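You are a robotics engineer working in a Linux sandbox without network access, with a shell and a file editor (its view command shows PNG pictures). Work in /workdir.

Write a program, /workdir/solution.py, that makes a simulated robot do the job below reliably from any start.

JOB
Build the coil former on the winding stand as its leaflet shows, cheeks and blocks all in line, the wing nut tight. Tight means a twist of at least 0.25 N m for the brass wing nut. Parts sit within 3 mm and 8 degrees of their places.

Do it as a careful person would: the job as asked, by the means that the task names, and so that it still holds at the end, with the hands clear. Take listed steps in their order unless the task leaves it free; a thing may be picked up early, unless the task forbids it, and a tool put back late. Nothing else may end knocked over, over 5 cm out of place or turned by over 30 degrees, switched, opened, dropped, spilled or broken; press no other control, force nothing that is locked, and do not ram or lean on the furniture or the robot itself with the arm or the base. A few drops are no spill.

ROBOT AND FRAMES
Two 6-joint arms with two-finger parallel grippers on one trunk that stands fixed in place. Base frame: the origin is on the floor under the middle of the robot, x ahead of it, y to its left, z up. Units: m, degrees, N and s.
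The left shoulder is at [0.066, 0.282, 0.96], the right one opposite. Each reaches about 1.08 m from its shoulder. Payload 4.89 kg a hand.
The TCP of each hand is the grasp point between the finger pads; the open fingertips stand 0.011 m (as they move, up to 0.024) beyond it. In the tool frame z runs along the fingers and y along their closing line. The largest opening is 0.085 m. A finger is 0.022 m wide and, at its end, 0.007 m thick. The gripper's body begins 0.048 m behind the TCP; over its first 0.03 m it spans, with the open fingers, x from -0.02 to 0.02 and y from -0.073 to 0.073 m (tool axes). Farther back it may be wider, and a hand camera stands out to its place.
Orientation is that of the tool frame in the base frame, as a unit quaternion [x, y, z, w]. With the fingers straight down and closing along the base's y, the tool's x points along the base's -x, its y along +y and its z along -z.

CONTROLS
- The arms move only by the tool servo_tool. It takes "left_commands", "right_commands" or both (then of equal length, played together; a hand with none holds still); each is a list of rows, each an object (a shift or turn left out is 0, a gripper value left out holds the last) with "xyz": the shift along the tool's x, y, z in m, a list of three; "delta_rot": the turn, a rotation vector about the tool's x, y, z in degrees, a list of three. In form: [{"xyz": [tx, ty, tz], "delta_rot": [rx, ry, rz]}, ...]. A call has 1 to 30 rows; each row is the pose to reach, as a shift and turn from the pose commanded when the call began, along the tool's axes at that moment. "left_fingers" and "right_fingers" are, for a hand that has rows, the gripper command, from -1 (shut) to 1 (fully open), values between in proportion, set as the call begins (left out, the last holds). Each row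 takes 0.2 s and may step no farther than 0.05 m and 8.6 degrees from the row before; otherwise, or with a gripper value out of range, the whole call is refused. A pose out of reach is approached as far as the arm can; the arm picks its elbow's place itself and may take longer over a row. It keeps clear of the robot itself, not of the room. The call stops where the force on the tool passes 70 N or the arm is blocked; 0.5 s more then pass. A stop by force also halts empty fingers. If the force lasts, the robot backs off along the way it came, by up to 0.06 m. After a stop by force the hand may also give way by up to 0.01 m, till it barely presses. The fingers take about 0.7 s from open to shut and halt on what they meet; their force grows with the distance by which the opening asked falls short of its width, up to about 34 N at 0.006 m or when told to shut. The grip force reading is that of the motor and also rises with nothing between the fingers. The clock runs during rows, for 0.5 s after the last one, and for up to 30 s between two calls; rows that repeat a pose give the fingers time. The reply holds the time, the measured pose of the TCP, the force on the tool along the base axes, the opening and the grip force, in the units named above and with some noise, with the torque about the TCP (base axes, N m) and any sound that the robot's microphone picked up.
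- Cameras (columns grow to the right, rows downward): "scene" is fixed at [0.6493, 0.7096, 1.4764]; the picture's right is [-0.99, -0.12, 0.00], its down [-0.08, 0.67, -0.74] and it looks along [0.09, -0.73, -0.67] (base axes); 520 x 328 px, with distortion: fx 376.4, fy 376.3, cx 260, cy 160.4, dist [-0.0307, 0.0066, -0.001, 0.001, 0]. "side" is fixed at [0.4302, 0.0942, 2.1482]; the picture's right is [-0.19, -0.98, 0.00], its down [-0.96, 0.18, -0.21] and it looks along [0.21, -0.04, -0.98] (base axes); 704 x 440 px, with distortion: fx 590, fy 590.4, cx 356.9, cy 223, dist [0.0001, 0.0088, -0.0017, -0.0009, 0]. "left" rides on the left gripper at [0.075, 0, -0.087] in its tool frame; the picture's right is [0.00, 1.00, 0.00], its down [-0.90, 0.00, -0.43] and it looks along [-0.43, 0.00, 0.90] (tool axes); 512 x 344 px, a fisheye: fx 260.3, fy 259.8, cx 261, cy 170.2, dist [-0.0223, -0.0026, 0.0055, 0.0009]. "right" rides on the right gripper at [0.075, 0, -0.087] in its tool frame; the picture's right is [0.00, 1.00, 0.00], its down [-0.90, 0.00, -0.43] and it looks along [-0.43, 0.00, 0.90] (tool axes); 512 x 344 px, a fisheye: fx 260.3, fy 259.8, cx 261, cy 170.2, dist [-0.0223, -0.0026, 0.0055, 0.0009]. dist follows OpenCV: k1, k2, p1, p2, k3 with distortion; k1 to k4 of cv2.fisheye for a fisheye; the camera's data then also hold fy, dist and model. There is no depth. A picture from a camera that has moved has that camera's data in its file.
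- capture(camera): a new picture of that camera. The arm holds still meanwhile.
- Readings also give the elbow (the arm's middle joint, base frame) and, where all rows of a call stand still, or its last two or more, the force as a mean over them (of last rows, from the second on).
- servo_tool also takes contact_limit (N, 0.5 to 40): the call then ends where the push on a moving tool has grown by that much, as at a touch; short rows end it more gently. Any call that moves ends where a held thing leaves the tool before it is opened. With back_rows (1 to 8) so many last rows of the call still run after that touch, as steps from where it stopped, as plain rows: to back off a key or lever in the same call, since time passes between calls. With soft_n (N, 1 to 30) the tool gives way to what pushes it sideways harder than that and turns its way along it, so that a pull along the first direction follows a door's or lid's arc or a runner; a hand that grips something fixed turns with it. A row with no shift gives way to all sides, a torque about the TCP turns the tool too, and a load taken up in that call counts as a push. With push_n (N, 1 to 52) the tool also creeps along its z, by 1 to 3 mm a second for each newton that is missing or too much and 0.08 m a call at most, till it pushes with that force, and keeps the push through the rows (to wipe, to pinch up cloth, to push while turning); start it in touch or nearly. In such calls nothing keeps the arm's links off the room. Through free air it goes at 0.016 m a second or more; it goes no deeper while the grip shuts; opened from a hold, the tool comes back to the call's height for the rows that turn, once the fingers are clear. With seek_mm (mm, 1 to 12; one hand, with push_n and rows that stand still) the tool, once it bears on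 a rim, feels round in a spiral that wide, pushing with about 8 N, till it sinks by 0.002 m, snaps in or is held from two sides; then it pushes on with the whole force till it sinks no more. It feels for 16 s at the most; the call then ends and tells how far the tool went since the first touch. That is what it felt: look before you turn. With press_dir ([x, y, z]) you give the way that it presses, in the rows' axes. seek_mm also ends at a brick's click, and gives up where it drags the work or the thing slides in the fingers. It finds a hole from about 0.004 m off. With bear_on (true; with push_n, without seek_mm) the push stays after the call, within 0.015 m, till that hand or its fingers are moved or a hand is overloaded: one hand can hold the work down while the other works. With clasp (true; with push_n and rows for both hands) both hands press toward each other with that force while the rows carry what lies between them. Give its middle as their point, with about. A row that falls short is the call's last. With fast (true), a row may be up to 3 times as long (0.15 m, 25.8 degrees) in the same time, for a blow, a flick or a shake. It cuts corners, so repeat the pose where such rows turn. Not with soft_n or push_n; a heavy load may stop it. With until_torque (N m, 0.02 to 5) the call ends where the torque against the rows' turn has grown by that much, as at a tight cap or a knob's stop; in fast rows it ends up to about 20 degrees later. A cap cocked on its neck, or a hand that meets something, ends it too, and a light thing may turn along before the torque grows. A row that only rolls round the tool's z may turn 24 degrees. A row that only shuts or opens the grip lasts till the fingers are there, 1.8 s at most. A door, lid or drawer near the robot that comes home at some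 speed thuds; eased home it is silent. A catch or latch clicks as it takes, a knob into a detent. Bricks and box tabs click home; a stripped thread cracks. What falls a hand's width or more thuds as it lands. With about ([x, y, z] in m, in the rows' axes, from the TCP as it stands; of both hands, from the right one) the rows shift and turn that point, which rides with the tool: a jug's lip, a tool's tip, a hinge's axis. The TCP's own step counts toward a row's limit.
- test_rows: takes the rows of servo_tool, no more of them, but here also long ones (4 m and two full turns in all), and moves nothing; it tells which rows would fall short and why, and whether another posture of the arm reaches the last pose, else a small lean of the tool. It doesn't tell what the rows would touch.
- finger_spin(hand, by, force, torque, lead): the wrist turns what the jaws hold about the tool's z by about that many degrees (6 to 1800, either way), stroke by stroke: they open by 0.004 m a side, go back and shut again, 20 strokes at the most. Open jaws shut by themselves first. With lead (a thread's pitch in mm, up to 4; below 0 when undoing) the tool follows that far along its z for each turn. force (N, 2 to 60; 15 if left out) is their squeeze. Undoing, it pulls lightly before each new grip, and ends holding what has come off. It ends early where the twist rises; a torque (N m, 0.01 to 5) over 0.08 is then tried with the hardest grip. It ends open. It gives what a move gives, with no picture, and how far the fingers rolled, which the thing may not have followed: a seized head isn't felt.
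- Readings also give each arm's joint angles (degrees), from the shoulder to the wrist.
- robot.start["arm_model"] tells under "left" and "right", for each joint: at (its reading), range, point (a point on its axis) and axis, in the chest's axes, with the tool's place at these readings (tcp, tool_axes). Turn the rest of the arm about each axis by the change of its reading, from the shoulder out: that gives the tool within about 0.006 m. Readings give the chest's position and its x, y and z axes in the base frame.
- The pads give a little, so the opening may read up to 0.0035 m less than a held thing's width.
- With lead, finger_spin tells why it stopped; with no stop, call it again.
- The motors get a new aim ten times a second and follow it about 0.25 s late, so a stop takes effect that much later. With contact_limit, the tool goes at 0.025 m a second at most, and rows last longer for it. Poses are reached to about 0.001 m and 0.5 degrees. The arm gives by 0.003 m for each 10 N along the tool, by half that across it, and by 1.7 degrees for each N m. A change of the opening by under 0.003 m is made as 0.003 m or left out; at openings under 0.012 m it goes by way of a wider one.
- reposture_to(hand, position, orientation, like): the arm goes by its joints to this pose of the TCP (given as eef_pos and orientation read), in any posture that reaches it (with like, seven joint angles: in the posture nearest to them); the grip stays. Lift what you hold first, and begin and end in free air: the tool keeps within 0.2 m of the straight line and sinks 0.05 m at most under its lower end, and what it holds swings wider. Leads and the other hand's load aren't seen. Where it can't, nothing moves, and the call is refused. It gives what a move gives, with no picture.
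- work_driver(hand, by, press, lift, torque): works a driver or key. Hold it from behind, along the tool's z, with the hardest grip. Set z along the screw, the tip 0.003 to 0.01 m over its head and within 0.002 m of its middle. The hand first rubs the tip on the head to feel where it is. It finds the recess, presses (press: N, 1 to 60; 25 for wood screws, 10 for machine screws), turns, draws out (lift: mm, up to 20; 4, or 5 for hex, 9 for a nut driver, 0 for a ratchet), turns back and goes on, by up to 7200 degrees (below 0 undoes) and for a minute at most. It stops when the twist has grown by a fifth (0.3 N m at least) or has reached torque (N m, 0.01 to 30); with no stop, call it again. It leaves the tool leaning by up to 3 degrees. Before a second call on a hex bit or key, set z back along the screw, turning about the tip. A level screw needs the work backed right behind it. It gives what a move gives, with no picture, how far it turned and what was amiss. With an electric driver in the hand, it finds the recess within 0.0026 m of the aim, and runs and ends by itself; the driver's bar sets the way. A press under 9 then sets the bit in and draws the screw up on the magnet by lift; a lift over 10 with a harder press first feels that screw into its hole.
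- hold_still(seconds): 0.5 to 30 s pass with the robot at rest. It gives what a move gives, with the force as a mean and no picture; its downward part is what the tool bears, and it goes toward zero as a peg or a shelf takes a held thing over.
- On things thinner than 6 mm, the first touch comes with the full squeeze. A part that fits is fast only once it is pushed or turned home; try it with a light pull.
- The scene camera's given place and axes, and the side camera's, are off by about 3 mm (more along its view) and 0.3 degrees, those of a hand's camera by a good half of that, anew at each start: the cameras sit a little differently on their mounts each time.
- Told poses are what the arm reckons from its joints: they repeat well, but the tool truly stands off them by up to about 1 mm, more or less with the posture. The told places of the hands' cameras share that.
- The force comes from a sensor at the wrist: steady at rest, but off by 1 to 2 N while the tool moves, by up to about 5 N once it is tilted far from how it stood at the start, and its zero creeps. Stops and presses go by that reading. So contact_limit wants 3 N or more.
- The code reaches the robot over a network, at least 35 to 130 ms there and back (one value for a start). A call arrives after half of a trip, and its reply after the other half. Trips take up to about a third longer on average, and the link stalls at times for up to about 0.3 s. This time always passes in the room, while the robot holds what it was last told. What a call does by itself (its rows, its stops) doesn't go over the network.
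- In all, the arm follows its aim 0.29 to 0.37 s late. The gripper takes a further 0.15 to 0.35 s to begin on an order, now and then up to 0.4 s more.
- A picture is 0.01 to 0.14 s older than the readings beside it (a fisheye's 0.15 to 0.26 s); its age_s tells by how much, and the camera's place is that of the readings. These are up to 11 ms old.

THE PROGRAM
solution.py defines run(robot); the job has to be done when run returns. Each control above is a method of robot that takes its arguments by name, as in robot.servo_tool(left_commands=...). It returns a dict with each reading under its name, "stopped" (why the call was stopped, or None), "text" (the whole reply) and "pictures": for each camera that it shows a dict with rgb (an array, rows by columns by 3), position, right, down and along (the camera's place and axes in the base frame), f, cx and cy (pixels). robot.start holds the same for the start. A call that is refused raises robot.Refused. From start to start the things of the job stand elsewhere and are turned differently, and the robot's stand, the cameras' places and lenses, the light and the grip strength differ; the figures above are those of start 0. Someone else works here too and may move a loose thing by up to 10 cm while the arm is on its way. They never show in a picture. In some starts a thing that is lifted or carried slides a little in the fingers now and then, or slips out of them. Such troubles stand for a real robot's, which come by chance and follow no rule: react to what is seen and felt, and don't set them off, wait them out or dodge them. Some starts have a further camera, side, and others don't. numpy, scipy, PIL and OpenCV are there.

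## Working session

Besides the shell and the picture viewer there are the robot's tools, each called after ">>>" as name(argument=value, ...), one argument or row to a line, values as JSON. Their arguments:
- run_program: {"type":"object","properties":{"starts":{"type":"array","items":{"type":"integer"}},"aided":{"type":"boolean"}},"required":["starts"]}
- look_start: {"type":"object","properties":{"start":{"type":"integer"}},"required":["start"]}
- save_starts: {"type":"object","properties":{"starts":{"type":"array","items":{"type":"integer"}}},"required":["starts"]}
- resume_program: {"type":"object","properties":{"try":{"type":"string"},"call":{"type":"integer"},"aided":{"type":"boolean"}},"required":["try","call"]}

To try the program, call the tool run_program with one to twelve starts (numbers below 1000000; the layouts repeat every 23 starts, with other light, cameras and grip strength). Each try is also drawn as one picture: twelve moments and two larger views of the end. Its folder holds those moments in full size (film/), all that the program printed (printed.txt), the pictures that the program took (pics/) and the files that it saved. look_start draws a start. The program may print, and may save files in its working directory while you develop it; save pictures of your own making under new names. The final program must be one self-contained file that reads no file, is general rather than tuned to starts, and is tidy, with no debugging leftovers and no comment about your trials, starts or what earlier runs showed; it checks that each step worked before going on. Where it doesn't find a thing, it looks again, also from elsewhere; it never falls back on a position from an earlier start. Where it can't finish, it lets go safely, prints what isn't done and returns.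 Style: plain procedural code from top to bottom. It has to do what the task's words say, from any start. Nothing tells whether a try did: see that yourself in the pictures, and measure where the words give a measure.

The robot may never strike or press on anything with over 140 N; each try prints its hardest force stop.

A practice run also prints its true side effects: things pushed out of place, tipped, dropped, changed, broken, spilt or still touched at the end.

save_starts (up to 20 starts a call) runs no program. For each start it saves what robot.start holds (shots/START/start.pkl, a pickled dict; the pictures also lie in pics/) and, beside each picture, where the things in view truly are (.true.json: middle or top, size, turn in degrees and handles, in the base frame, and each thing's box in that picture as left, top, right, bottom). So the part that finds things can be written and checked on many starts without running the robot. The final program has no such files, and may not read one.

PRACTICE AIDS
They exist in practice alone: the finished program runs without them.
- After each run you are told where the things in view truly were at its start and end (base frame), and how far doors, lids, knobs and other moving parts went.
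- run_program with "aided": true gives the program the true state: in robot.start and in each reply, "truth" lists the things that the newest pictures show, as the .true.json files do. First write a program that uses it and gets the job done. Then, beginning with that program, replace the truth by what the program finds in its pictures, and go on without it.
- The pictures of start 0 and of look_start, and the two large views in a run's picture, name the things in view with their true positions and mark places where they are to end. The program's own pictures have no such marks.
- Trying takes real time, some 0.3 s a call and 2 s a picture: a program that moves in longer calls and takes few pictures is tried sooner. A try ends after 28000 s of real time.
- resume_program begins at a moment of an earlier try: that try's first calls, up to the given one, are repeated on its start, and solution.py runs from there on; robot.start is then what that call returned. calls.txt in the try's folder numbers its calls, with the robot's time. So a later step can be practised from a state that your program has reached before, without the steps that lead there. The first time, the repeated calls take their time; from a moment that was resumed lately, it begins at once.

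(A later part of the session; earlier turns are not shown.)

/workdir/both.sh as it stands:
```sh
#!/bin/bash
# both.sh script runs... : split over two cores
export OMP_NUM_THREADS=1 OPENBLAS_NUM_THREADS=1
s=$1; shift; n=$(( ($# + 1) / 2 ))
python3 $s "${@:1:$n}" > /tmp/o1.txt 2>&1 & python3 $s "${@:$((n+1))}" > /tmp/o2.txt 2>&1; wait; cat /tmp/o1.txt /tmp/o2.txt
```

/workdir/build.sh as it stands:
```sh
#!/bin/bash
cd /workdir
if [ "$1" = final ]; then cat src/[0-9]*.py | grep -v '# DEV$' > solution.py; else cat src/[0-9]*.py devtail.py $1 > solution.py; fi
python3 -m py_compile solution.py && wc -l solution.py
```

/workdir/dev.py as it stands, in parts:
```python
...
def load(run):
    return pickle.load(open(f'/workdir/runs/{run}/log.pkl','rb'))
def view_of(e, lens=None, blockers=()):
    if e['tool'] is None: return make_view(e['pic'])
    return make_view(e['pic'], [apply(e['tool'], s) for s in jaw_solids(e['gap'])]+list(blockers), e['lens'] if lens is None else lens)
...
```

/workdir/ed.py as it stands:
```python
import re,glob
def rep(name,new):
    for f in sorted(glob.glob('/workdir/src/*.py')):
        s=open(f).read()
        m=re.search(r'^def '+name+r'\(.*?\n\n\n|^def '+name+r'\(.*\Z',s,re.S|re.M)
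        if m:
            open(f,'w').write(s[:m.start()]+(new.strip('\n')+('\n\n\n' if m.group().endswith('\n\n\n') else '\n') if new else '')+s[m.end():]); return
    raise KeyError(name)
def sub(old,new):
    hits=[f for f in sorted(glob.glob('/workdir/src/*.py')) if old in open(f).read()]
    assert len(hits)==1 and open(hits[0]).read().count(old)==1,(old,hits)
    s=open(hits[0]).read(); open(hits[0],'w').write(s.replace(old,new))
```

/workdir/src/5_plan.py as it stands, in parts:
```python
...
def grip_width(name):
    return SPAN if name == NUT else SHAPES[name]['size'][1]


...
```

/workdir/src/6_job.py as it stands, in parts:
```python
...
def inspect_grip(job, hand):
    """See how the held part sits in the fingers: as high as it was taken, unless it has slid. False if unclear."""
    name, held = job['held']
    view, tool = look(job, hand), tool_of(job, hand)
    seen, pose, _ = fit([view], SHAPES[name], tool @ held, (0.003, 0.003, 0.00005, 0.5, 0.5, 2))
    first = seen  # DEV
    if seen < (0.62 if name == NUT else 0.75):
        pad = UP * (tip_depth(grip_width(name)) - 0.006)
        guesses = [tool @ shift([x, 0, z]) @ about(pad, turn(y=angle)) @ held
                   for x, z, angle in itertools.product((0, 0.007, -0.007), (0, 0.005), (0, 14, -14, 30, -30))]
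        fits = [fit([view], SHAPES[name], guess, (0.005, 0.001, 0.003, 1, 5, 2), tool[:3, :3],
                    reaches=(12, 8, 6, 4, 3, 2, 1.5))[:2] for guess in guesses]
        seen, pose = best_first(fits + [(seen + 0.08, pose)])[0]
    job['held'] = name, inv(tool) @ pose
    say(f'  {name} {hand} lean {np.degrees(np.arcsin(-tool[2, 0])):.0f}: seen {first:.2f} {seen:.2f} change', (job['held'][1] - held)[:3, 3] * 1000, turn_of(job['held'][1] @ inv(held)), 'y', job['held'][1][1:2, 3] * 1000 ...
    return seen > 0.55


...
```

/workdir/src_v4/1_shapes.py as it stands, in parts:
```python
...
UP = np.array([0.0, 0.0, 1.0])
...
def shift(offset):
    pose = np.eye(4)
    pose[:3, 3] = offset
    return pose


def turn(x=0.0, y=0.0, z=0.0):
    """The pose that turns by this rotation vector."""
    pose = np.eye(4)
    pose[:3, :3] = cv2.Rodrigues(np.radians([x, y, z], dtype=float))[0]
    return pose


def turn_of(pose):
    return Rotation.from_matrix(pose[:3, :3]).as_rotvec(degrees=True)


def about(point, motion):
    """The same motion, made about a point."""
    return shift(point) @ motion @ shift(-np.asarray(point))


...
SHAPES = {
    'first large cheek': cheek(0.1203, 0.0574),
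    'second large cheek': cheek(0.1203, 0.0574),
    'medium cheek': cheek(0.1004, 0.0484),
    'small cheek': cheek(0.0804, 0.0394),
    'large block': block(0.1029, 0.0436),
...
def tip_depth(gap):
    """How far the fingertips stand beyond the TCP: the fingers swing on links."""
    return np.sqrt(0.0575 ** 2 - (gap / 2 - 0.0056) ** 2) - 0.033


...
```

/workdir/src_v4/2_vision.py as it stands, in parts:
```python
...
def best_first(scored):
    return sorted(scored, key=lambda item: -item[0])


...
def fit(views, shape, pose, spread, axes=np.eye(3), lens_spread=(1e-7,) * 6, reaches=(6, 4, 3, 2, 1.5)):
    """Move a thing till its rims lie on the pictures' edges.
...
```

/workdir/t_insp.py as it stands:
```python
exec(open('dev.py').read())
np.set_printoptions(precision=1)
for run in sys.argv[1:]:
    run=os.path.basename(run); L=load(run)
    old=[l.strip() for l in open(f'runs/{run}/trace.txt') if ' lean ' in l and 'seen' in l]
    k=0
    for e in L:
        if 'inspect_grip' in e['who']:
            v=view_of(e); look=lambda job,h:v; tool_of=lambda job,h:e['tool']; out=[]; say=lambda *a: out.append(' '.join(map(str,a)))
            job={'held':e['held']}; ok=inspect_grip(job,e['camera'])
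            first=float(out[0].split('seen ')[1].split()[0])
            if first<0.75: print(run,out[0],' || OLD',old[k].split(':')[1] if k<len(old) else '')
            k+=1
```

```bash
cd /workdir && cat > t.py <<'EOF'
exec(open('dev.py').read())
L=load('021_start2334'); e=L[23]; view=view_of(e); tool=e['tool']; name,held=e['held']
pad = UP * (tip_depth(grip_width(name)) - 0.006)
for angle in range(-70,71,10):
    fits=[fit([view], SHAPES[name], tool @ shift([x, 0, z]) @ about(pad, turn(y=angle)) @ held, (0.005, 0.001, 0.003, 1, 5, 2), tool[:3, :3],reaches=(12, 8, 6, 4, 3, 2, 1.5))[:2] for x,z in itertools.product((0, 0.007, -0.007), (0, 0.005))]
    s,p=best_first(fits)[0]; h=inv(tool)@p
    print(angle,round(s,2),(h-held)[:3,3]*1000,turn_of(h@inv(held)))
EOF
python3 t.py
```

```text
-70 0.48 [ -4.85   0.79 -13.2 ] [  0.14 -59.11   0.13]
-60 0.48 [ -5.04   0.64 -12.92] [ -0.61 -58.99  -0.26]
-50 0.93 [-10.66   0.74 -17.35] [ -0.33 -47.07  -0.11]
-40 0.89 [-11.05   0.67 -16.84] [ -0.44 -46.76  -0.09]
-30 0.4 [-5.21 -0.04 -2.74] [ -0.07 -33.17  -0.3 ]
-20 0.41 [-5.94  0.26 -1.57] [  0.18 -32.35  -0.83]
-10 0.41 [-6.76  0.04 -0.25] [  0.13 -31.43  -0.49]
0 0.27 [-12.24  -0.22  -2.58] [ 0.08 -8.55 -0.32]
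10 0.41 [-13.06  -2.19   2.92] [-0.39  8.75  2.88]
20 0.32 [-11.64  -0.52   3.16] [-0.48 15.02  2.45]
30 0.24 [-8.48 -1.26  2.74] [-0.81 22.94  2.56]
40 0.23 [-6.32  0.23 15.18] [-1.04 35.38  3.  ]
50 0.41 [-5.81  0.47  6.74] [-0.22 42.46  1.12]
60 0.34 [ 4.24 -0.75  7.51] [ 0.06 59.81  0.33]
70 0.31 [11.3   1.    8.23] [-0.31 72.1   0.23]
```

```bash
cd /workdir && python3 - <<'EOF'
from ed import *
sub("(0, 14, -14, 30, -30))]","range(-60, 61, 15))]")
EOF
./both.sh t_insp.py runs/021* runs/016* | awk -F'\\|\\|' '{split($1,a,"change"); split($2,b,"change"); print $0}' | cut -c1-200 | awk '{print}' | grep -v -E 'seen 0.[0-9]+ (0.9|1.0|0.8)' ; cat x_drop.py
```

```text
021_start2306   wing nut right lean -50: seen 0.71 0.71 change [ 0.4 -0.3  0.5] [-0.3  0.1  0.3] y [-0.4]  || OLD  seen 0.71 0.71 change [ 0.4 -0.3  0.5] [-0.3  0.1  0.3] y [-0.4]
021_start2317   wing nut right lean -78: seen 0.74 0.74 change [0.1 0.6 0.5] [-0.   0.3 -0.1] y [0.3]  || OLD  seen 0.74 0.74 change [0.1 0.6 0.5] [-0.   0.3 -0.1] y [0.3]
021_start2322   wing nut right lean -50: seen 0.67 0.67 change [0.1 0.1 0.1] [ 0.1 -0.3 -0.2] y [0.2]  || OLD  seen 0.67 0.67 change [0.1 0.1 0.1] [ 0.1 -0.3 -0.2] y [0.2]
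021_start2334   large block right lean -19: seen 0.26 0.78 change [  1.8   1.8 -20.4] [ -0.7 -57.3   0.1] y [-1.1]  || OLD  seen 0.26 0.37 change [-0.5  1.  19.7] [ 0.2  3.6 -1.8] y [-1.9]
021_start2334   wing nut right lean -50: seen 0.69 0.69 change [1.3 1.  1.5] [ 0.5  0.4 -0.4] y [1.1]  || OLD  seen 0.69 0.69 change [1.3 1.  1.5] [ 0.5  0.4 -0.4] y [1.1]
021_start2335   wing nut right lean -50: seen 0.71 0.71 change [0.2 0.6 0.2] [ 0.1  0.2 -0.1] y [0.1]  || OLD  seen 0.71 0.71 change [0.2 0.6 0.2] [ 0.1  0.2 -0.1] y [0.1]
016_start1   wing nut left lean -50: seen 0.71 0.71 change [0.8 0.  1. ] [-0.   0.2  0. ] y [0.2]  || OLD  seen 0.76 0.76 change [0.7 0.1 0.8] [-0.1  0.2  0.1] y [0.3]

# forced drops, as a stress test
import random
_travel = travel; DROPPED = set(); RNG = random.Random(int(time.time()))
def travel(job, hand, goal, gap=None):
    if job['held'] and job['held'][0] not in DROPPED:
        name = job['held'][0]; DROPPED.add(name)
        rows = route(job, hand, goal, gap); k = int(RNG.random() ** 1.3 * (len(rows) - 3))
        if k: follow(job, hand, rows[:k])
        follow(job, hand, rows[k:k + 3], gap_of(job, hand) + 0.006)
        print('  DROP', name, k, len(rows), tool_of(job, hand)[:3, 3] * 1000, CALLS[0])
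        raise_by(job, hand, 0.02); set_gap(job, hand, 0); job['readings']['stopped'] = 'left the tool'
        return
    _travel(job, hand, goal, gap)
_mount2 = mount
def mount(job, name):
    try: _mount2(job, name)
    except RuntimeError as e:
        pickle.dump({k: v for k, v in job.items() if k not in ('robot',)}, open(f'job_fail.pkl', 'wb')); raise
```

```bash
cd /workdir && ./build.sh x_drop.py
```

```text
1548 solution.py
```

>>> run_program(
  starts=[2,5,9,13,20,21],
  aided=true,
)

```text
start 2: the program ran to its end; ended at 1214 s after 556 calls; force stops 0; side effects: none; picture: runs/022_start2/film.png
truly, at the start (base frame, m): large former cheek middle [0.914, 0.276, 0.75], turned -15.0 degrees; large former block middle [0.847, -0.11, 0.736], turned 28.0 degrees; large former cheek middle [0.733, 0.205, 0.75], turned -13.0 degrees; medium former block middle [0.895, -0.393, 0.736], turned -166.0 degrees; medium former cheek middle [0.758, 0.312, 0.75], turned -11.0 degrees; small former block middle [0.883, -0.228, 0.736], turned -47.0 degrees; small former cheek middle [0.889, 0.169, 0.75], turned -9.0 degrees; steel clamp collar middle [0.733, -0.052, 0.735], turned -76.0 degrees; brass wing nut middle [0.8, -0.281, 0.742], turned -76.0 degrees; ribbed parts board middle [0.823, 0.24, 0.739], turned -103.0 degrees
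truly, at the end (base frame, m): large former cheek middle [0.85, 0.01, 0.782], turned -89.0 degrees; large former block middle [0.85, 0.01, 0.791], turned -89.0 degrees; large former cheek middle [0.85, 0.01, 0.8], turned -89.0 degrees; medium former block middle [0.85, 0.01, 0.809], turned 91.0 degrees; medium former cheek middle [0.85, 0.01, 0.818], turned 91.0 degrees; small former block middle [0.85, 0.01, 0.827], turned -88.0 degrees; small former cheek middle [0.85, 0.01, 0.836], turned -88.0 degrees; steel clamp collar middle [0.85, 0.01, 0.844], turned -95.0 degrees; brass wing nut middle [0.85, 0.01, 0.863], turned -58.0 degrees
truly, parts that move: brown spares mailer left inner wall turns from 90 (shut) to 0 (open) degrees: -0 at the start, -0 to -0 on the way, -0 at the end; brown spares mailer left wall top turns from 90 (shut) to 0 (open) degrees: -0 at the start, -0 to -0 on the way, -0 at the end; brown spares mailer left back ear turns from 90 (shut) to 0 (open) degrees: 0 at the start, 0 to 0 on the way, 0 at the end; brown spares mailer left lid wing turns from 90 (shut) to 0 (open) degrees: 0 at the start, 0 to 0 on the way, 0 at the end; brown spares mailer left outer wall turns from 90 (shut) to 0 (open) degrees: -0 at the start, -0 to -0 on the way, -0 at the end
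  !! call 68 ['heard: thud']
  DROP first large cheek 5 18 [893.7 204.5 920. ] 68
  * put_down ['left'] 71
  * relocate ['first large cheek'] 74
  DROP large block 1 47 [ 842.  -113.2  920. ] 100
  * put_down ['left'] 103
  * relocate ['large block'] 107
  !! call 137 ['heard: thud']
  DROP second large cheek 7 23 [769.3 144.8 920. ] 137
  * put_down ['left'] 140
  * relocate ['second large cheek'] 143
  * drag ['second large cheek'] 152
  * relocate ['second large cheek'] 156
  !! call 182 ['heard: thud']
  DROP medium block 2 19 [ 887.  -394.   920.5] 182
  * put_down ['right'] 185
  * relocate ['medium block'] 188
  DROP medium cheek 0 22 [764.7 306.5 898.4] 212
  * put_down ['left'] 215
  * relocate ['medium cheek'] 218
  DROP small block 1 47 [ 877.2 -222.3  920. ] 243
  * put_down ['right'] 246
  * relocate ['small block'] 249
  DROP small cheek 10 18 [859.6  49.9 919.4] 277
  * put_down ['left'] 280
  * relocate ['small cheek'] 289
  DROP collar 27 37 [831.2   1.8 920.3] 314
  * put_down ['left'] 317
  * relocate ['collar'] 347
  DROP wing nut 18 26 [844.3 -37.2 920.8] 411
  * put_down ['right'] 414
  on stand wing nut 0.48 <[ -0.2  -0.2 116.5] yaw 61.2 tilt 0.1>
  on stand wing nut 0.47 <[ -0.1  -0.3 116.3] yaw 13.6 tilt 0.0>
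  on stand wing nut 0.47 <[ -0.3  -0.2 116.1] yaw 165.2 tilt 0.0>
  on stand wing nut 0.47 <[ -0.   -0.4 116.2] yaw 32.4 tilt 0.0>
  on stand wing nut 0.46 <[ -0.1  -0.3 116.3] yaw 46.8 tilt 0.1>
  on stand wing nut 0.46 <[ -0.1  -0.5 116.4] yaw 105.8 tilt 0.0>
  * relocate ['wing nut'] 423
  * put_down ['right'] 435
  !! call 442 ['stopped in row 4 (right hand): the held ']
  * put_down ['right'] 443
  * relocate ['wing nut'] 446
  touch short -0.5 seen 0.82 [ 0.4  0.2 -0. ] 0.5
  on stand wing nut 0.85 <[  0.1   0.3 127.8] yaw 99.3 tilt 0.1>
  twist 0.72 2
  on stand wing nut 0.72 <[  0.2   0.3 118.4] yaw 32.8 tilt 0.0>
The coil former is built and its wing nut is tight.
peak twist 0.73 force 6.2 calls 556 looks 81 real 900 cpu 92

start 5: the program ran to its end; ended at 824 s after 378 calls; force stops 0; side effects: none; picture: runs/022_start5/film.png
truly, at the start (base frame, m): large former cheek middle [0.845, 0.277, 0.75], turned 25.0 degrees; large former block middle [1.009, -0.265, 0.736], turned 125.0 degrees; large former cheek middle [0.752, 0.107, 0.75], turned 27.0 degrees; medium former block middle [0.776, -0.213, 0.736], turned 92.0 degrees; medium former cheek middle [0.702, 0.205, 0.75], turned 29.0 degrees; small former block middle [0.687, -0.104, 0.736], turned 52.0 degrees; small former cheek middle [0.895, 0.179, 0.75], turned 31.0 degrees; steel clamp collar middle [0.818, -0.108, 0.735], turned -38.0 degrees; brass wing nut middle [0.834, -0.232, 0.742], turned -74.0 degrees
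truly, at the end (base frame, m): large former cheek middle [0.85, 0.01, 0.782], turned -90.0 degrees; large former block middle [0.85, 0.01, 0.791], turned -91.0 degrees; large former cheek middle [0.85, 0.01, 0.8], turned 90.0 degrees; medium former block middle [0.85, 0.01, 0.809], turned 90.0 degrees; medium former cheek middle [0.85, 0.01, 0.818], turned -90.0 degrees; small former block middle [0.85, 0.01, 0.827], turned 90.0 degrees; small former cheek middle [0.878, 0.152, 0.758], turned -13.0 degrees; steel clamp collar middle [0.818, -0.108, 0.735], turned -38.0 degrees; brass wing nut middle [0.834, -0.232, 0.742], turned -74.0 degrees
truly, parts that move: brown spares mailer left inner wall turns from 90 (shut) to 0 (open) degrees: -0 at the start, -0 to -0 on the way, -0 at the end; brown spares mailer left wall top turns from 90 (shut) to 0 (open) degrees: -0 at the start, -0 to -0 on the way, -0 at the end; brown spares mailer left lid wing turns from 90 (shut) to 0 (open) degrees: 0 at the start, 0 to 0 on the way, 0 at the end; brown spares mailer left back ear turns from 90 (shut) to 0 (open) degrees: 0 at the start, 0 to 0 on the way, 0 at the end; brown spares mailer left outer wall turns from 90 (shut) to 0 (open) degrees: -0 at the start, -0 to -0 on the way, -0 at the end
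  !! call 73 ['heard: thud']
  DROP first large cheek 19 47 [843.  164.  919.9] 73
  * put_down ['left'] 76
  * relocate ['first large cheek'] 79
  !! call 119 ['heard: thud']
  DROP large block 9 47 [ 969.9 -217.7  979.3] 119
  * put_down ['right'] 122
  * relocate ['large block'] 125
  !! call 152 ['heard: thud']
  DROP second large cheek 25 47 [805.2  52.5 920.6] 152
  * put_down ['left'] 155
  * relocate ['second large cheek'] 158
  !! call 183 ['heard: thud']
  DROP medium block 5 15 [ 807.8 -112.8  920. ] 183
  * put_down ['left'] 186
  * relocate ['medium block'] 190
  DROP medium cheek 10 16 [838.3  30.1 920.1] 215
  * put_down ['left'] 218
  * relocate ['medium cheek'] 230
  !! call 254 ['heard: thud']
  DROP small block 3 13 [718.4 -78.6 919.4] 254
  * put_down ['left'] 257
  * relocate ['small block'] 261
  DROP small cheek 1 17 [876.4 163.2 920.4] 289
  * put_down ['left'] 292
  * relocate ['small cheek'] 295
  * relocate ['small cheek'] 346
Stopped: the small cheek is nowhere to be seen. Not done: mounting the small cheek, mounting the collar, mounting the wing nut, tightening the wing nut.
peak twist 0.17 force 24.0 calls 378 looks 75 real 662 cpu 132

start 9: the program ran to its end; ended at 912 s after 370 calls; force stops 0; side effects: none; picture: runs/022_start9/film.png
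truly, at the start (base frame, m): large former cheek middle [0.875, 0.208, 0.75], turned -1.0 degrees; large former block middle [0.91, -0.252, 0.736], turned 107.0 degrees; large former cheek middle [0.717, 0.096, 0.75], turned 1.0 degrees; medium former block middle [0.93, -0.006, 0.736], turned 143.0 degrees; medium former cheek middle [0.715, 0.206, 0.75], turned 3.0 degrees; small former block middle [0.671, -0.33, 0.736], turned -83.0 degrees; small former cheek middle [0.877, 0.098, 0.75], turned 5.0 degrees; steel clamp collar middle [0.715, 0.007, 0.735], turned -159.0 degrees; brass wing nut middle [0.77, -0.245, 0.742], turned -54.0 degrees
truly, at the end (base frame, m): large former cheek middle [0.946, 0.066, 0.741], turned 36.0 degrees; large former block middle [0.85, -0.09, 0.791], turned -90.0 degrees; large former cheek middle [0.85, -0.09, 0.782], turned 90.0 degrees; medium former block middle [0.93, -0.006, 0.736], turned 143.0 degrees; medium former cheek middle [0.715, 0.206, 0.75], turned 3.0 degrees; small former block middle [0.671, -0.33, 0.736], turned -83.0 degrees; small former cheek middle [0.877, 0.098, 0.75], turned 5.0 degrees; steel clamp collar middle [0.715, 0.007, 0.735], turned -159.0 degrees; brass wing nut middle [0.77, -0.245, 0.742], turned -54.0 degrees
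  !! call 68 ['heard: thud']
  DROP first large cheek 14 20 [853.1 -65.8 919.6] 68
  * put_down ['left'] 71
  * relocate ['first large cheek'] 98
  !! call 125 ['heard: thud']
  DROP large block 31 40 [ 856.8 -111.1  979.3] 125
  * put_down ['right'] 128
  * relocate ['large block'] 140
  * drag ['large block'] 148
  * relocate ['large block'] 151
  * drag ['second large cheek'] 176
  * relocate ['second large cheek'] 179
  * drag ['second large cheek'] 186
  * relocate ['second large cheek'] 189
  * drag ['second large cheek'] 196
  * relocate ['second large cheek'] 199
  * drag ['second large cheek'] 206
  * relocate ['second large cheek'] 209
  * drag ['second large cheek'] 216
  * relocate ['second large cheek'] 219
  * drag ['second large cheek'] 226
  * relocate ['second large cheek'] 229
  * drag ['second large cheek'] 236
  * relocate ['second large cheek'] 239
  * drag ['second large cheek'] 246
  * relocate ['second large cheek'] 249
  * drag ['second large cheek'] 256
  * relocate ['second large cheek'] 259
  * drag ['second large cheek'] 266
  * relocate ['second large cheek'] 269
  * drag ['second large cheek'] 276
  * relocate ['second large cheek'] 279
  * drag ['second large cheek'] 286
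  * relocate ['second large cheek'] 289
  * drag ['second large cheek'] 296
  * relocate ['second large cheek'] 299
  * drag ['second large cheek'] 306
  * relocate ['second large cheek'] 309
  * drag ['second large cheek'] 316
  * relocate ['second large cheek'] 319
  * drag ['second large cheek'] 326
  * relocate ['second large cheek'] 329
  * drag ['second large cheek'] 336
  * relocate ['second large cheek'] 339
  * drag ['second large cheek'] 346
  * relocate ['second large cheek'] 349
  * drag ['second large cheek'] 356
  * relocate ['second large cheek'] 359
  * drag ['second large cheek'] 366
  * relocate ['second large cheek'] 369
Stopped: the second large cheek would not go onto the stand. Not done: mounting the second large cheek, mounting the medium block, mounting the medium cheek, mounting the small block, mounting the small cheek, mounting the collar, mounting the wing nut, tightening the wing nut.
peak twist 0.31 force 7.1 calls 370 looks 79 real 787 cpu 238

start 13: the program ran to its end; ended at 1279 s after 553 calls; force stops 0; side effects: none; picture: runs/022_start13/film.png
truly, at the start (base frame, m): large former cheek middle [0.851, 0.321, 0.75], turned 5.0 degrees; large former block middle [0.741, 0.037, 0.736], turned 108.0 degrees; large former cheek middle [0.706, 0.192, 0.75], turned 7.0 degrees; medium former block middle [0.689, -0.188, 0.736], turned -75.0 degrees; medium former cheek middle [0.692, 0.301, 0.75], turned 9.0 degrees; small former block middle [0.775, -0.215, 0.736], turned -38.0 degrees; small former cheek middle [0.865, 0.212, 0.75], turned 11.0 degrees; steel clamp collar middle [0.723, -0.354, 0.735], turned -75.0 degrees; brass wing nut middle [0.879, -0.211, 0.742], turned -32.0 degrees; ribbed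 parts board middle [0.778, 0.257, 0.739], turned -83.0 degrees
truly, at the end (base frame, m): large former cheek middle [0.85, 0.06, 0.782], turned 91.0 degrees; large former block middle [0.85, 0.06, 0.791], turned 92.0 degrees; large former cheek middle [0.85, 0.06, 0.8], turned 90.0 degrees; medium former block middle [0.85, 0.06, 0.809], turned -90.0 degrees; medium former cheek middle [0.85, 0.06, 0.818], turned 89.0 degrees; small former block middle [0.85, 0.059, 0.827], turned -91.0 degrees; small former cheek middle [0.85, 0.06, 0.836], turned -90.0 degrees; steel clamp collar middle [0.85, 0.06, 0.844], turned -176.0 degrees; brass wing nut middle [0.85, 0.06, 0.863], turned -70.0 degrees
truly, parts that move: brown spares mailer left inner wall turns from 90 (shut) to 0 (open) degrees: -0 at the start, -0 to -0 on the way, -0 at the end; brown spares mailer left wall top turns from 90 (shut) to 0 (open) degrees: -0 at the start, -0 to -0 on the way, -0 at the end; brown spares mailer left back ear turns from 90 (shut) to 0 (open) degrees: 0 at the start, 0 to 0 on the way, 0 at the end; brown spares mailer left outer wall turns from 90 (shut) to 0 (open) degrees: -0 at the start, -0 to -0 on the way, -0 at the end; brown spares mailer left front ear turns from 90 (shut) to 0 (open) degrees: -0 at the start, -0 to -0 on the way, -0 at the end
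  DROP first large cheek 9 21 [848.  195.3 920.7] 73
  * put_down ['left'] 76
  * relocate ['first large cheek'] 79
  * put_down ['left'] 94
  DROP large block 18 37 [797.6  48.8 920.3] 121
  * put_down ['right'] 124
  * relocate ['large block'] 128
  * drag ['large block'] 136
  * relocate ['large block'] 139
  !! call 177 ['stopped in row 9 (left hand): the held t']
  * put_down ['left'] 178
  on stand large block 0.94 <[-0.1  0.7 56.1] yaw 1.9 tilt 0.1>
  !! call 193 ['heard: thud']
  DROP second large cheek 3 19 [726.3 183.4 920.6] 193
  * put_down ['left'] 196
  * relocate ['second large cheek'] 199
  !! call 224 ['heard: thud']
  DROP medium block 2 16 [ 685.9 -182.   920. ] 224
  * put_down ['left'] 227
  * relocate ['medium block'] 231
  !! call 256 ['heard: thud']
  DROP medium cheek 3 19 [713.8 283.8 920.4] 256
  * put_down ['left'] 259
  * relocate ['medium cheek'] 262
  !! call 287 ['heard: thud']
  DROP small block 2 16 [ 780.8 -219.3  920.4] 287
  * put_down ['right'] 290
  * relocate ['small block'] 293
  !! call 318 ['heard: thud']
  DROP small cheek 7 19 [862.2 151.5 919.9] 318
  * put_down ['left'] 321
  * relocate ['small cheek'] 324
  * drag ['small cheek'] 332
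  * relocate ['small cheek'] 335
  * drag ['small cheek'] 343
  * relocate ['small cheek'] 347
  * drag ['small cheek'] 356
  * relocate ['small cheek'] 360
  !! call 387 ['heard: thud']
  DROP collar 37 46 [838.8  21.  919.9] 387
  * put_down ['right'] 390
  * relocate ['collar'] 418
  !! call 442 ['heard: thud']
  DROP wing nut 16 31 [859.1 -55.7 920. ] 442
  * put_down ['right'] 445
  * relocate ['wing nut'] 448
  touch short -1.1 seen 0.68 [-0.2 -0.9  0.1] 1.6
  on stand wing nut 0.86 <[ -0.1   0.6 128.5] yaw 98.4 tilt 0.2>
  twist 0.6 0
  on stand wing nut 0.85 <[ -0.1   0.4 119.4] yaw 19.9 tilt 0.0>
The coil former is built and its wing nut is tight.
peak twist 0.63 force 8.5 calls 553 looks 81 real 904 cpu 96

start 20: the program ran to its end; ended at 531 s after 220 calls; force stops 0; side effects: cf block on the floor; picture: runs/022_start20/film.png
truly, at the start (base frame, m): large former cheek middle [0.38, 0.139, 0.75], turned 72.0 degrees; large former block middle [0.621, -0.087, 0.736], turned -162.0 degrees; large former cheek middle [0.441, -0.046, 0.75], turned 74.0 degrees; medium former block middle [0.772, 0.176, 0.736], turned 90.0 degrees; medium former cheek middle [0.335, -0.015, 0.75], turned 76.0 degrees; small former block middle [0.733, -0.068, 0.736], turned 28.0 degrees; small former cheek middle [0.485, 0.108, 0.75], turned 78.0 degrees; steel clamp collar middle [0.768, 0.047, 0.735], turned -113.0 degrees; brass wing nut middle [0.926, 0.036, 0.742], turned 135.0 degrees; coil former leaflet middle [0.586, 0.37, 0.863], turned 6.0 degrees; ribbed parts board middle [0.41, 0.047, 0.739], turned -16.0 degrees
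truly, at the end (base frame, m): large former cheek middle [0.478, 0.118, 0.755], turned 131.0 degrees; large former block middle [0.461, -0.595, 0.006], turned -108.0 degrees; large former cheek middle [0.64, 0.1, 0.782], turned 0.0 degrees; medium former block middle [0.772, 0.176, 0.736], turned 90.0 degrees; medium former cheek middle [0.335, -0.015, 0.75], turned 76.0 degrees; small former block middle [0.733, -0.068, 0.736], turned 28.0 degrees; small former cheek middle [0.486, 0.108, 0.75], turned 79.0 degrees; steel clamp collar middle [0.768, 0.047, 0.735], turned -113.0 degrees; brass wing nut middle [0.926, 0.036, 0.742], turned 135.0 degrees; coil former leaflet middle [0.586, 0.37, 0.863], turned 6.0 degrees
  !! call 76 ['heard: thud']
  DROP first large cheek 10 23 [506.2 117.2 919.4] 76
  * put_down ['left'] 79
  * relocate ['first large cheek'] 117
  !! call 142 ['heard: thud']
  DROP large block 5 13 [637.3  16.8 920. ] 142
  !! call 143 ['heard: thud']
  * put_down ['left'] 145
  * relocate ['large block'] 187
Stopped: the large block is nowhere to be seen. Not done: mounting the large block, mounting the second large cheek, mounting the medium block, mounting the medium cheek, mounting the small block, mounting the small cheek, mounting the collar, mounting the wing nut, tightening the wing nut.
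peak twist 0.14 force 3.3 calls 220 looks 60 real 582 cpu 244

start 21: the program ran to its end; ended at 1027 s after 389 calls; force stops 0; side effects: none; picture: runs/022_start21/film.png
truly, at the start (base frame, m): large former cheek middle [0.965, 0.304, 0.75], turned -11.0 degrees; large former block middle [0.815, -0.303, 0.736], turned -156.0 degrees; large former cheek middle [0.789, 0.221, 0.75], turned -9.0 degrees; medium former block middle [0.729, -0.068, 0.736], turned -133.0 degrees; medium former cheek middle [0.807, 0.33, 0.75], turned -7.0 degrees; small former block middle [0.928, -0.16, 0.736], turned 127.0 degrees; small former cheek middle [0.946, 0.195, 0.75], turned -5.0 degrees; steel clamp collar middle [0.846, -0.182, 0.735], turned 17.0 degrees; brass wing nut middle [0.708, -0.196, 0.742], turned 168.0 degrees
truly, at the end (base frame, m): large former cheek middle [0.9, 0.059, 0.782], turned 90.0 degrees; large former block middle [0.9, 0.059, 0.791], turned -90.0 degrees; large former cheek middle [0.796, 0.147, 0.737], turned -17.0 degrees; medium former block middle [0.729, -0.068, 0.736], turned -133.0 degrees; medium former cheek middle [0.81, 0.328, 0.75], turned -8.0 degrees; small former block middle [0.928, -0.16, 0.736], turned 127.0 degrees; small former cheek middle [0.947, 0.191, 0.75], turned -7.0 degrees; steel clamp collar middle [0.846, -0.182, 0.735], turned 17.0 degrees; brass wing nut middle [0.708, -0.196, 0.742], turned 168.0 degrees
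truly, parts that move: brown spares mailer left inner wall turns from 90 (shut) to 0 (open) degrees: -0 at the start, -0 to -0 on the way, -0 at the end; brown spares mailer left wall top turns from 90 (shut) to 0 (open) degrees: -0 at the start, -0 to -0 on the way, -0 at the end; brown spares mailer left outer wall turns from 90 (shut) to 0 (open) degrees: -0 at the start, -0 to -0 on the way, -0 at the end; brown spares mailer left back ear turns from 90 (shut) to 0 (open) degrees: 0 at the start, 0 to 0 on the way, 0 at the end; brown spares mailer left front ear turns from 90 (shut) to 0 (open) degrees: -0 at the start, -0 to -0 on the way, -0 at the end
  !! call 65 ['heard: thud']
  DROP first large cheek 5 19 [944.4 244.2 920.2] 65
  * put_down ['left'] 68
  * relocate ['first large cheek'] 71
  !! call 77 ['stopped in row 3 (left hand): the held t']
  !! call 78 ['stopped in row 3 (left hand): the held t']
  * drag ['first large cheek'] 91
  * relocate ['first large cheek'] 94
  DROP large block 0 18 [ 808.3 -306.5  889.7] 119
  * put_down ['right'] 122
  * relocate ['large block'] 125
  !! call 154 ['heard: thud']
  DROP second large cheek 6 22 [823.6 177.5 920. ] 154
  * put_down ['left'] 157
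  * relocate ['second large cheek'] 160
  * drag ['second large cheek'] 168
  * relocate ['second large cheek'] 172
  * drag ['second large cheek'] 180
  * relocate ['second large cheek'] 184
  * drag ['second large cheek'] 192
  * relocate ['second large cheek'] 196
  * drag ['second large cheek'] 204
  * relocate ['second large cheek'] 208
  * drag ['second large cheek'] 216
  * relocate ['second large cheek'] 220
  * drag ['second large cheek'] 228
  * relocate ['second large cheek'] 232
  * drag ['second large cheek'] 240
  * relocate ['second large cheek'] 244
  * drag ['second large cheek'] 252
  * relocate ['second large cheek'] 256
  * drag ['second large cheek'] 264
  * relocate ['second large cheek'] 268
  * drag ['second large cheek'] 276
  * relocate ['second large cheek'] 280
  * drag ['second large cheek'] 288
  * relocate ['second large cheek'] 292
  * drag ['second large cheek'] 300
  * relocate ['second large cheek'] 304
  * drag ['second large cheek'] 312
  * relocate ['second large cheek'] 316
  * drag ['second large cheek'] 324
  * relocate ['second large cheek'] 328
  * drag ['second large cheek'] 336
  * relocate ['second large cheek'] 340
  * drag ['second large cheek'] 348
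  * relocate ['second large cheek'] 352
  * drag ['second large cheek'] 360
  * relocate ['second large cheek'] 364
  * drag ['second large cheek'] 372
  * relocate ['second large cheek'] 376
  * drag ['second large cheek'] 384
  * relocate ['second large cheek'] 388
Stopped: the second large cheek would not go onto the stand. Not done: mounting the second large cheek, mounting the medium block, mounting the medium cheek, mounting the small block, mounting the small cheek, mounting the collar, mounting the wing nut, tightening the wing nut.
peak twist 0.3 force 5.9 calls 389 looks 71 real 721 cpu 147
```

```bash
cd /workdir && ls && cat build.sh && wc -l src/*.py && cat x_drop.py && cat devtail.py
```

```text
__pycache__
b_feat.py
b_make.py
b_show.py
b_view.py
both.sh
build.sh
cal.pkl
dev.py
devtail.py
e1.py
e2.py
e3.py
e4.py
e5.py
ed.py
jobs.pkl
layouts.pkl
lib0.py
ls_true.py
mkres.py
mont.py
nutviews.pkl
pics
runs
shots
show.py
solution.py
src
src_v1
src_v2
src_v3
src_v4
start0
t.py
t_cal.py
t_cover.py
t_hand.py
t_insp.py
t_loose.py
t_nutfit.py
t_nutfit2.py
t_nutfit3.py
t_nutview.py
t_on2.py
t_onstand.py
t_plan.py
t_recheck.py
t_route.py
t_survey.py
t_sv2.py
t_thr.py
t_tw.py
tr.sh
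v
vis0.py
x1.py
x_drop.py
x_res.py
#!/bin/bash
cd /workdir
if [ "$1" = final ]; then cat src/[0-9]*.py | grep -v '# DEV$' > solution.py; else cat src/[0-9]*.py devtail.py $1 > solution.py; fi
python3 -m py_compile solution.py && wc -l solution.py
  214 src/1_shapes.py
  259 src/2_vision.py
  256 src/3_arms.py
  177 src/4_search.py
  184 src/5_plan.py
  225 src/6_job.py
   90 src/7_nut.py
   55 src/8_run.py
 1460 total

# forced drops, as a stress test
import random
_travel = travel; DROPPED = set(); RNG = random.Random(int(time.time()))
def travel(job, hand, goal, gap=None):
    if job['held'] and job['held'][0] not in DROPPED:
        name = job['held'][0]; DROPPED.add(name)
        rows = route(job, hand, goal, gap); k = int(RNG.random() ** 1.3 * (len(rows) - 3))
        if k: follow(job, hand, rows[:k])
        follow(job, hand, rows[k:k + 3], gap_of(job, hand) + 0.006)
        print('  DROP', name, k, len(rows), tool_of(job, hand)[:3, 3] * 1000, CALLS[0])
        raise_by(job, hand, 0.02); set_gap(job, hand, 0); job['readings']['stopped'] = 'left the tool'
        return
    _travel(job, hand, goal, gap)
_mount2 = mount
def mount(job, name):
    try: _mount2(job, name)
    except RuntimeError as e:
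        pickle.dump({k: v for k, v in job.items() if k not in ('robot',)}, open(f'job_fail.pkl', 'wb')); raise


# ================= development only
import pickle, time, traceback
np.set_printoptions(precision=1, suppress=True, linewidth=200)
LOG = []
TXT = open('trace.txt', 'w')
def say(*a): print(*a, file=TXT, flush=True)
_look = look
def look(job, camera):
    view = _look(job, camera)
    who = [f.name for f in traceback.extract_stack()[-4:-1]]
    rec = {k: v for k, v in view.items() if k not in ('colours', 'clear', 'pose')}
    rec['rgb'] = view['rgb'].astype(np.uint8)
    LOG.append(dict(who=who, camera=camera, pic=rec, lens=job['lenses'].get(camera), places=dict(job['places']), held=job['held'], stands=dict(job['stands']),
                    tool=tool_of(job, camera) if camera in SIDES else None, gap=gap_of(job, camera) if camera in SIDES else None, call=CALLS[0], truth=TRUTH[0]))
    say(f'   [look {len(LOG) - 1} call {CALLS[0]}] {camera} {who}')
    return view
PEAK = [0, 0]; CALLS = [0]; TRUTH = [None]
class Counter:
    def __init__(self, robot): self._r = robot
    def __getattr__(self, k):
        v = getattr(self._r, k)
        if k in ('start', 'Refused'): return v
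        def f(**a):
            CALLS[0] += 1
            r = v(**a)
            if 'thud' in r['text'] or 'crack' in r['text'] or 'left the' in r['text'] and 'run_down' not in [x.name for x in traceback.extract_stack()]: print('  !! call', CALLS[0], [l[:40] for l in r['text'].split('\n') if 'thud' in l or 'crack' in l or 'left the' in l])
            if k == 'servo_tool': PEAK[0] = max(PEAK[0], abs(r['left_ft_torque'][2]), abs(r['right_ft_torque'][2])); PEAK[1] = max(PEAK[1], norm(r['left_force']), norm(r['right_force']))
            if k == 'servo_tool' and 'out of reach' in r['text']: print('  !! short', CALLS[0])
            if k == 'capture': TRUTH[0] = r.get('truth')
            if k == 'servo_tool' and (r['stopped'] or VERBOSE[0] or 'out of reach' in r['text'] or 'thud' in r['text']):
                h = 'left' if 'left_commands' in a else 'right'
                extra = [l for l in r['text'].split('\n') if not l.startswith(('left_', 'right_', 'chest', 't:')) and 'allow a turn' not in l]
                say(f'   [call {CALLS[0]}] t', r['t'], h, len(a[h + '_commands']), r[h + '_eef_pos'], 'F', r[h + '_force'], 'T', r[h + '_ft_torque'], 'gap', r[h + '_finger_gap'], r[h + '_grip_force'], 'j7', r[h + '_joint angles'][-1], ' '.join(extra)[:200])
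            return r
        return f
VERBOSE = [0]
def brief(x):
    if isinstance(x, np.ndarray) and x.shape == (4, 4): return f'<{x[:3, 3] * 1000} yaw {heading(x[:, 0]):.1f} tilt {tilt_of(x):.1f}>'
    if isinstance(x, dict): return 'view' if 'rgb' in x else 'job' if 'robot' in x else 'shape' if 'solids' in x else '{' + ', '.join(f'{k}: {brief(v)}' for k, v in x.items()) + '}'
    if isinstance(x, (list, tuple)): return '[' + ', '.join(brief(v) for v in x[:6]) + ']'
    if isinstance(x, (float, np.floating)): return f'{x:.4f}'
    return str(x)
def trace(name, verbose=False):
    if name not in globals(): return
    g = globals()[name]
    def f(*a, **k):
        VERBOSE[0] += verbose
        try: r = g(*a, **k)
        finally: VERBOSE[0] -= verbose
        if name in ('relocate', 'drag', 'put_down'): print('  *', name, [v for v in a if isinstance(v, str)], CALLS[0])
        say(f'{name}({", ".join(v for v in a if isinstance(v, str))}) @{CALLS[0]} -> {brief(r)}')
        return r
    globals()[name] = f
TRACE = ['best_grip', 'best_drag', 'recheck', 'pick', 'inspect_grip', 'mount', 'survey', 'relocate', 'put_down']; TRACE_V = ['deliver', 'drag', 'feel_to', 'set_gap', 'run_down']
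for n in TRACE: trace(n)
for n in TRACE_V: trace(n, True)
_run = run
def run(robot):
    t = time.time(), time.process_time()
    try: _run(Counter(robot))
    finally:
        pickle.dump(LOG, open('log.pkl', 'wb'))
        print('peak twist', PEAK[0], 'force', round(PEAK[1], 1), 'calls', CALLS[0], 'looks', len(LOG), 'real', round(time.time() - t[0]), 'cpu', round(time.process_time() - t[1]))
_mount = mount
def mount(job, name):
    def dump(tag): pickle.dump({k: v for k, v in job.items() if k not in ('robot', 'readings')}, open(f'job_{CALLS[0]}.pkl', 'wb'))
    dump(0); _mount(job, name); dump(1)
```

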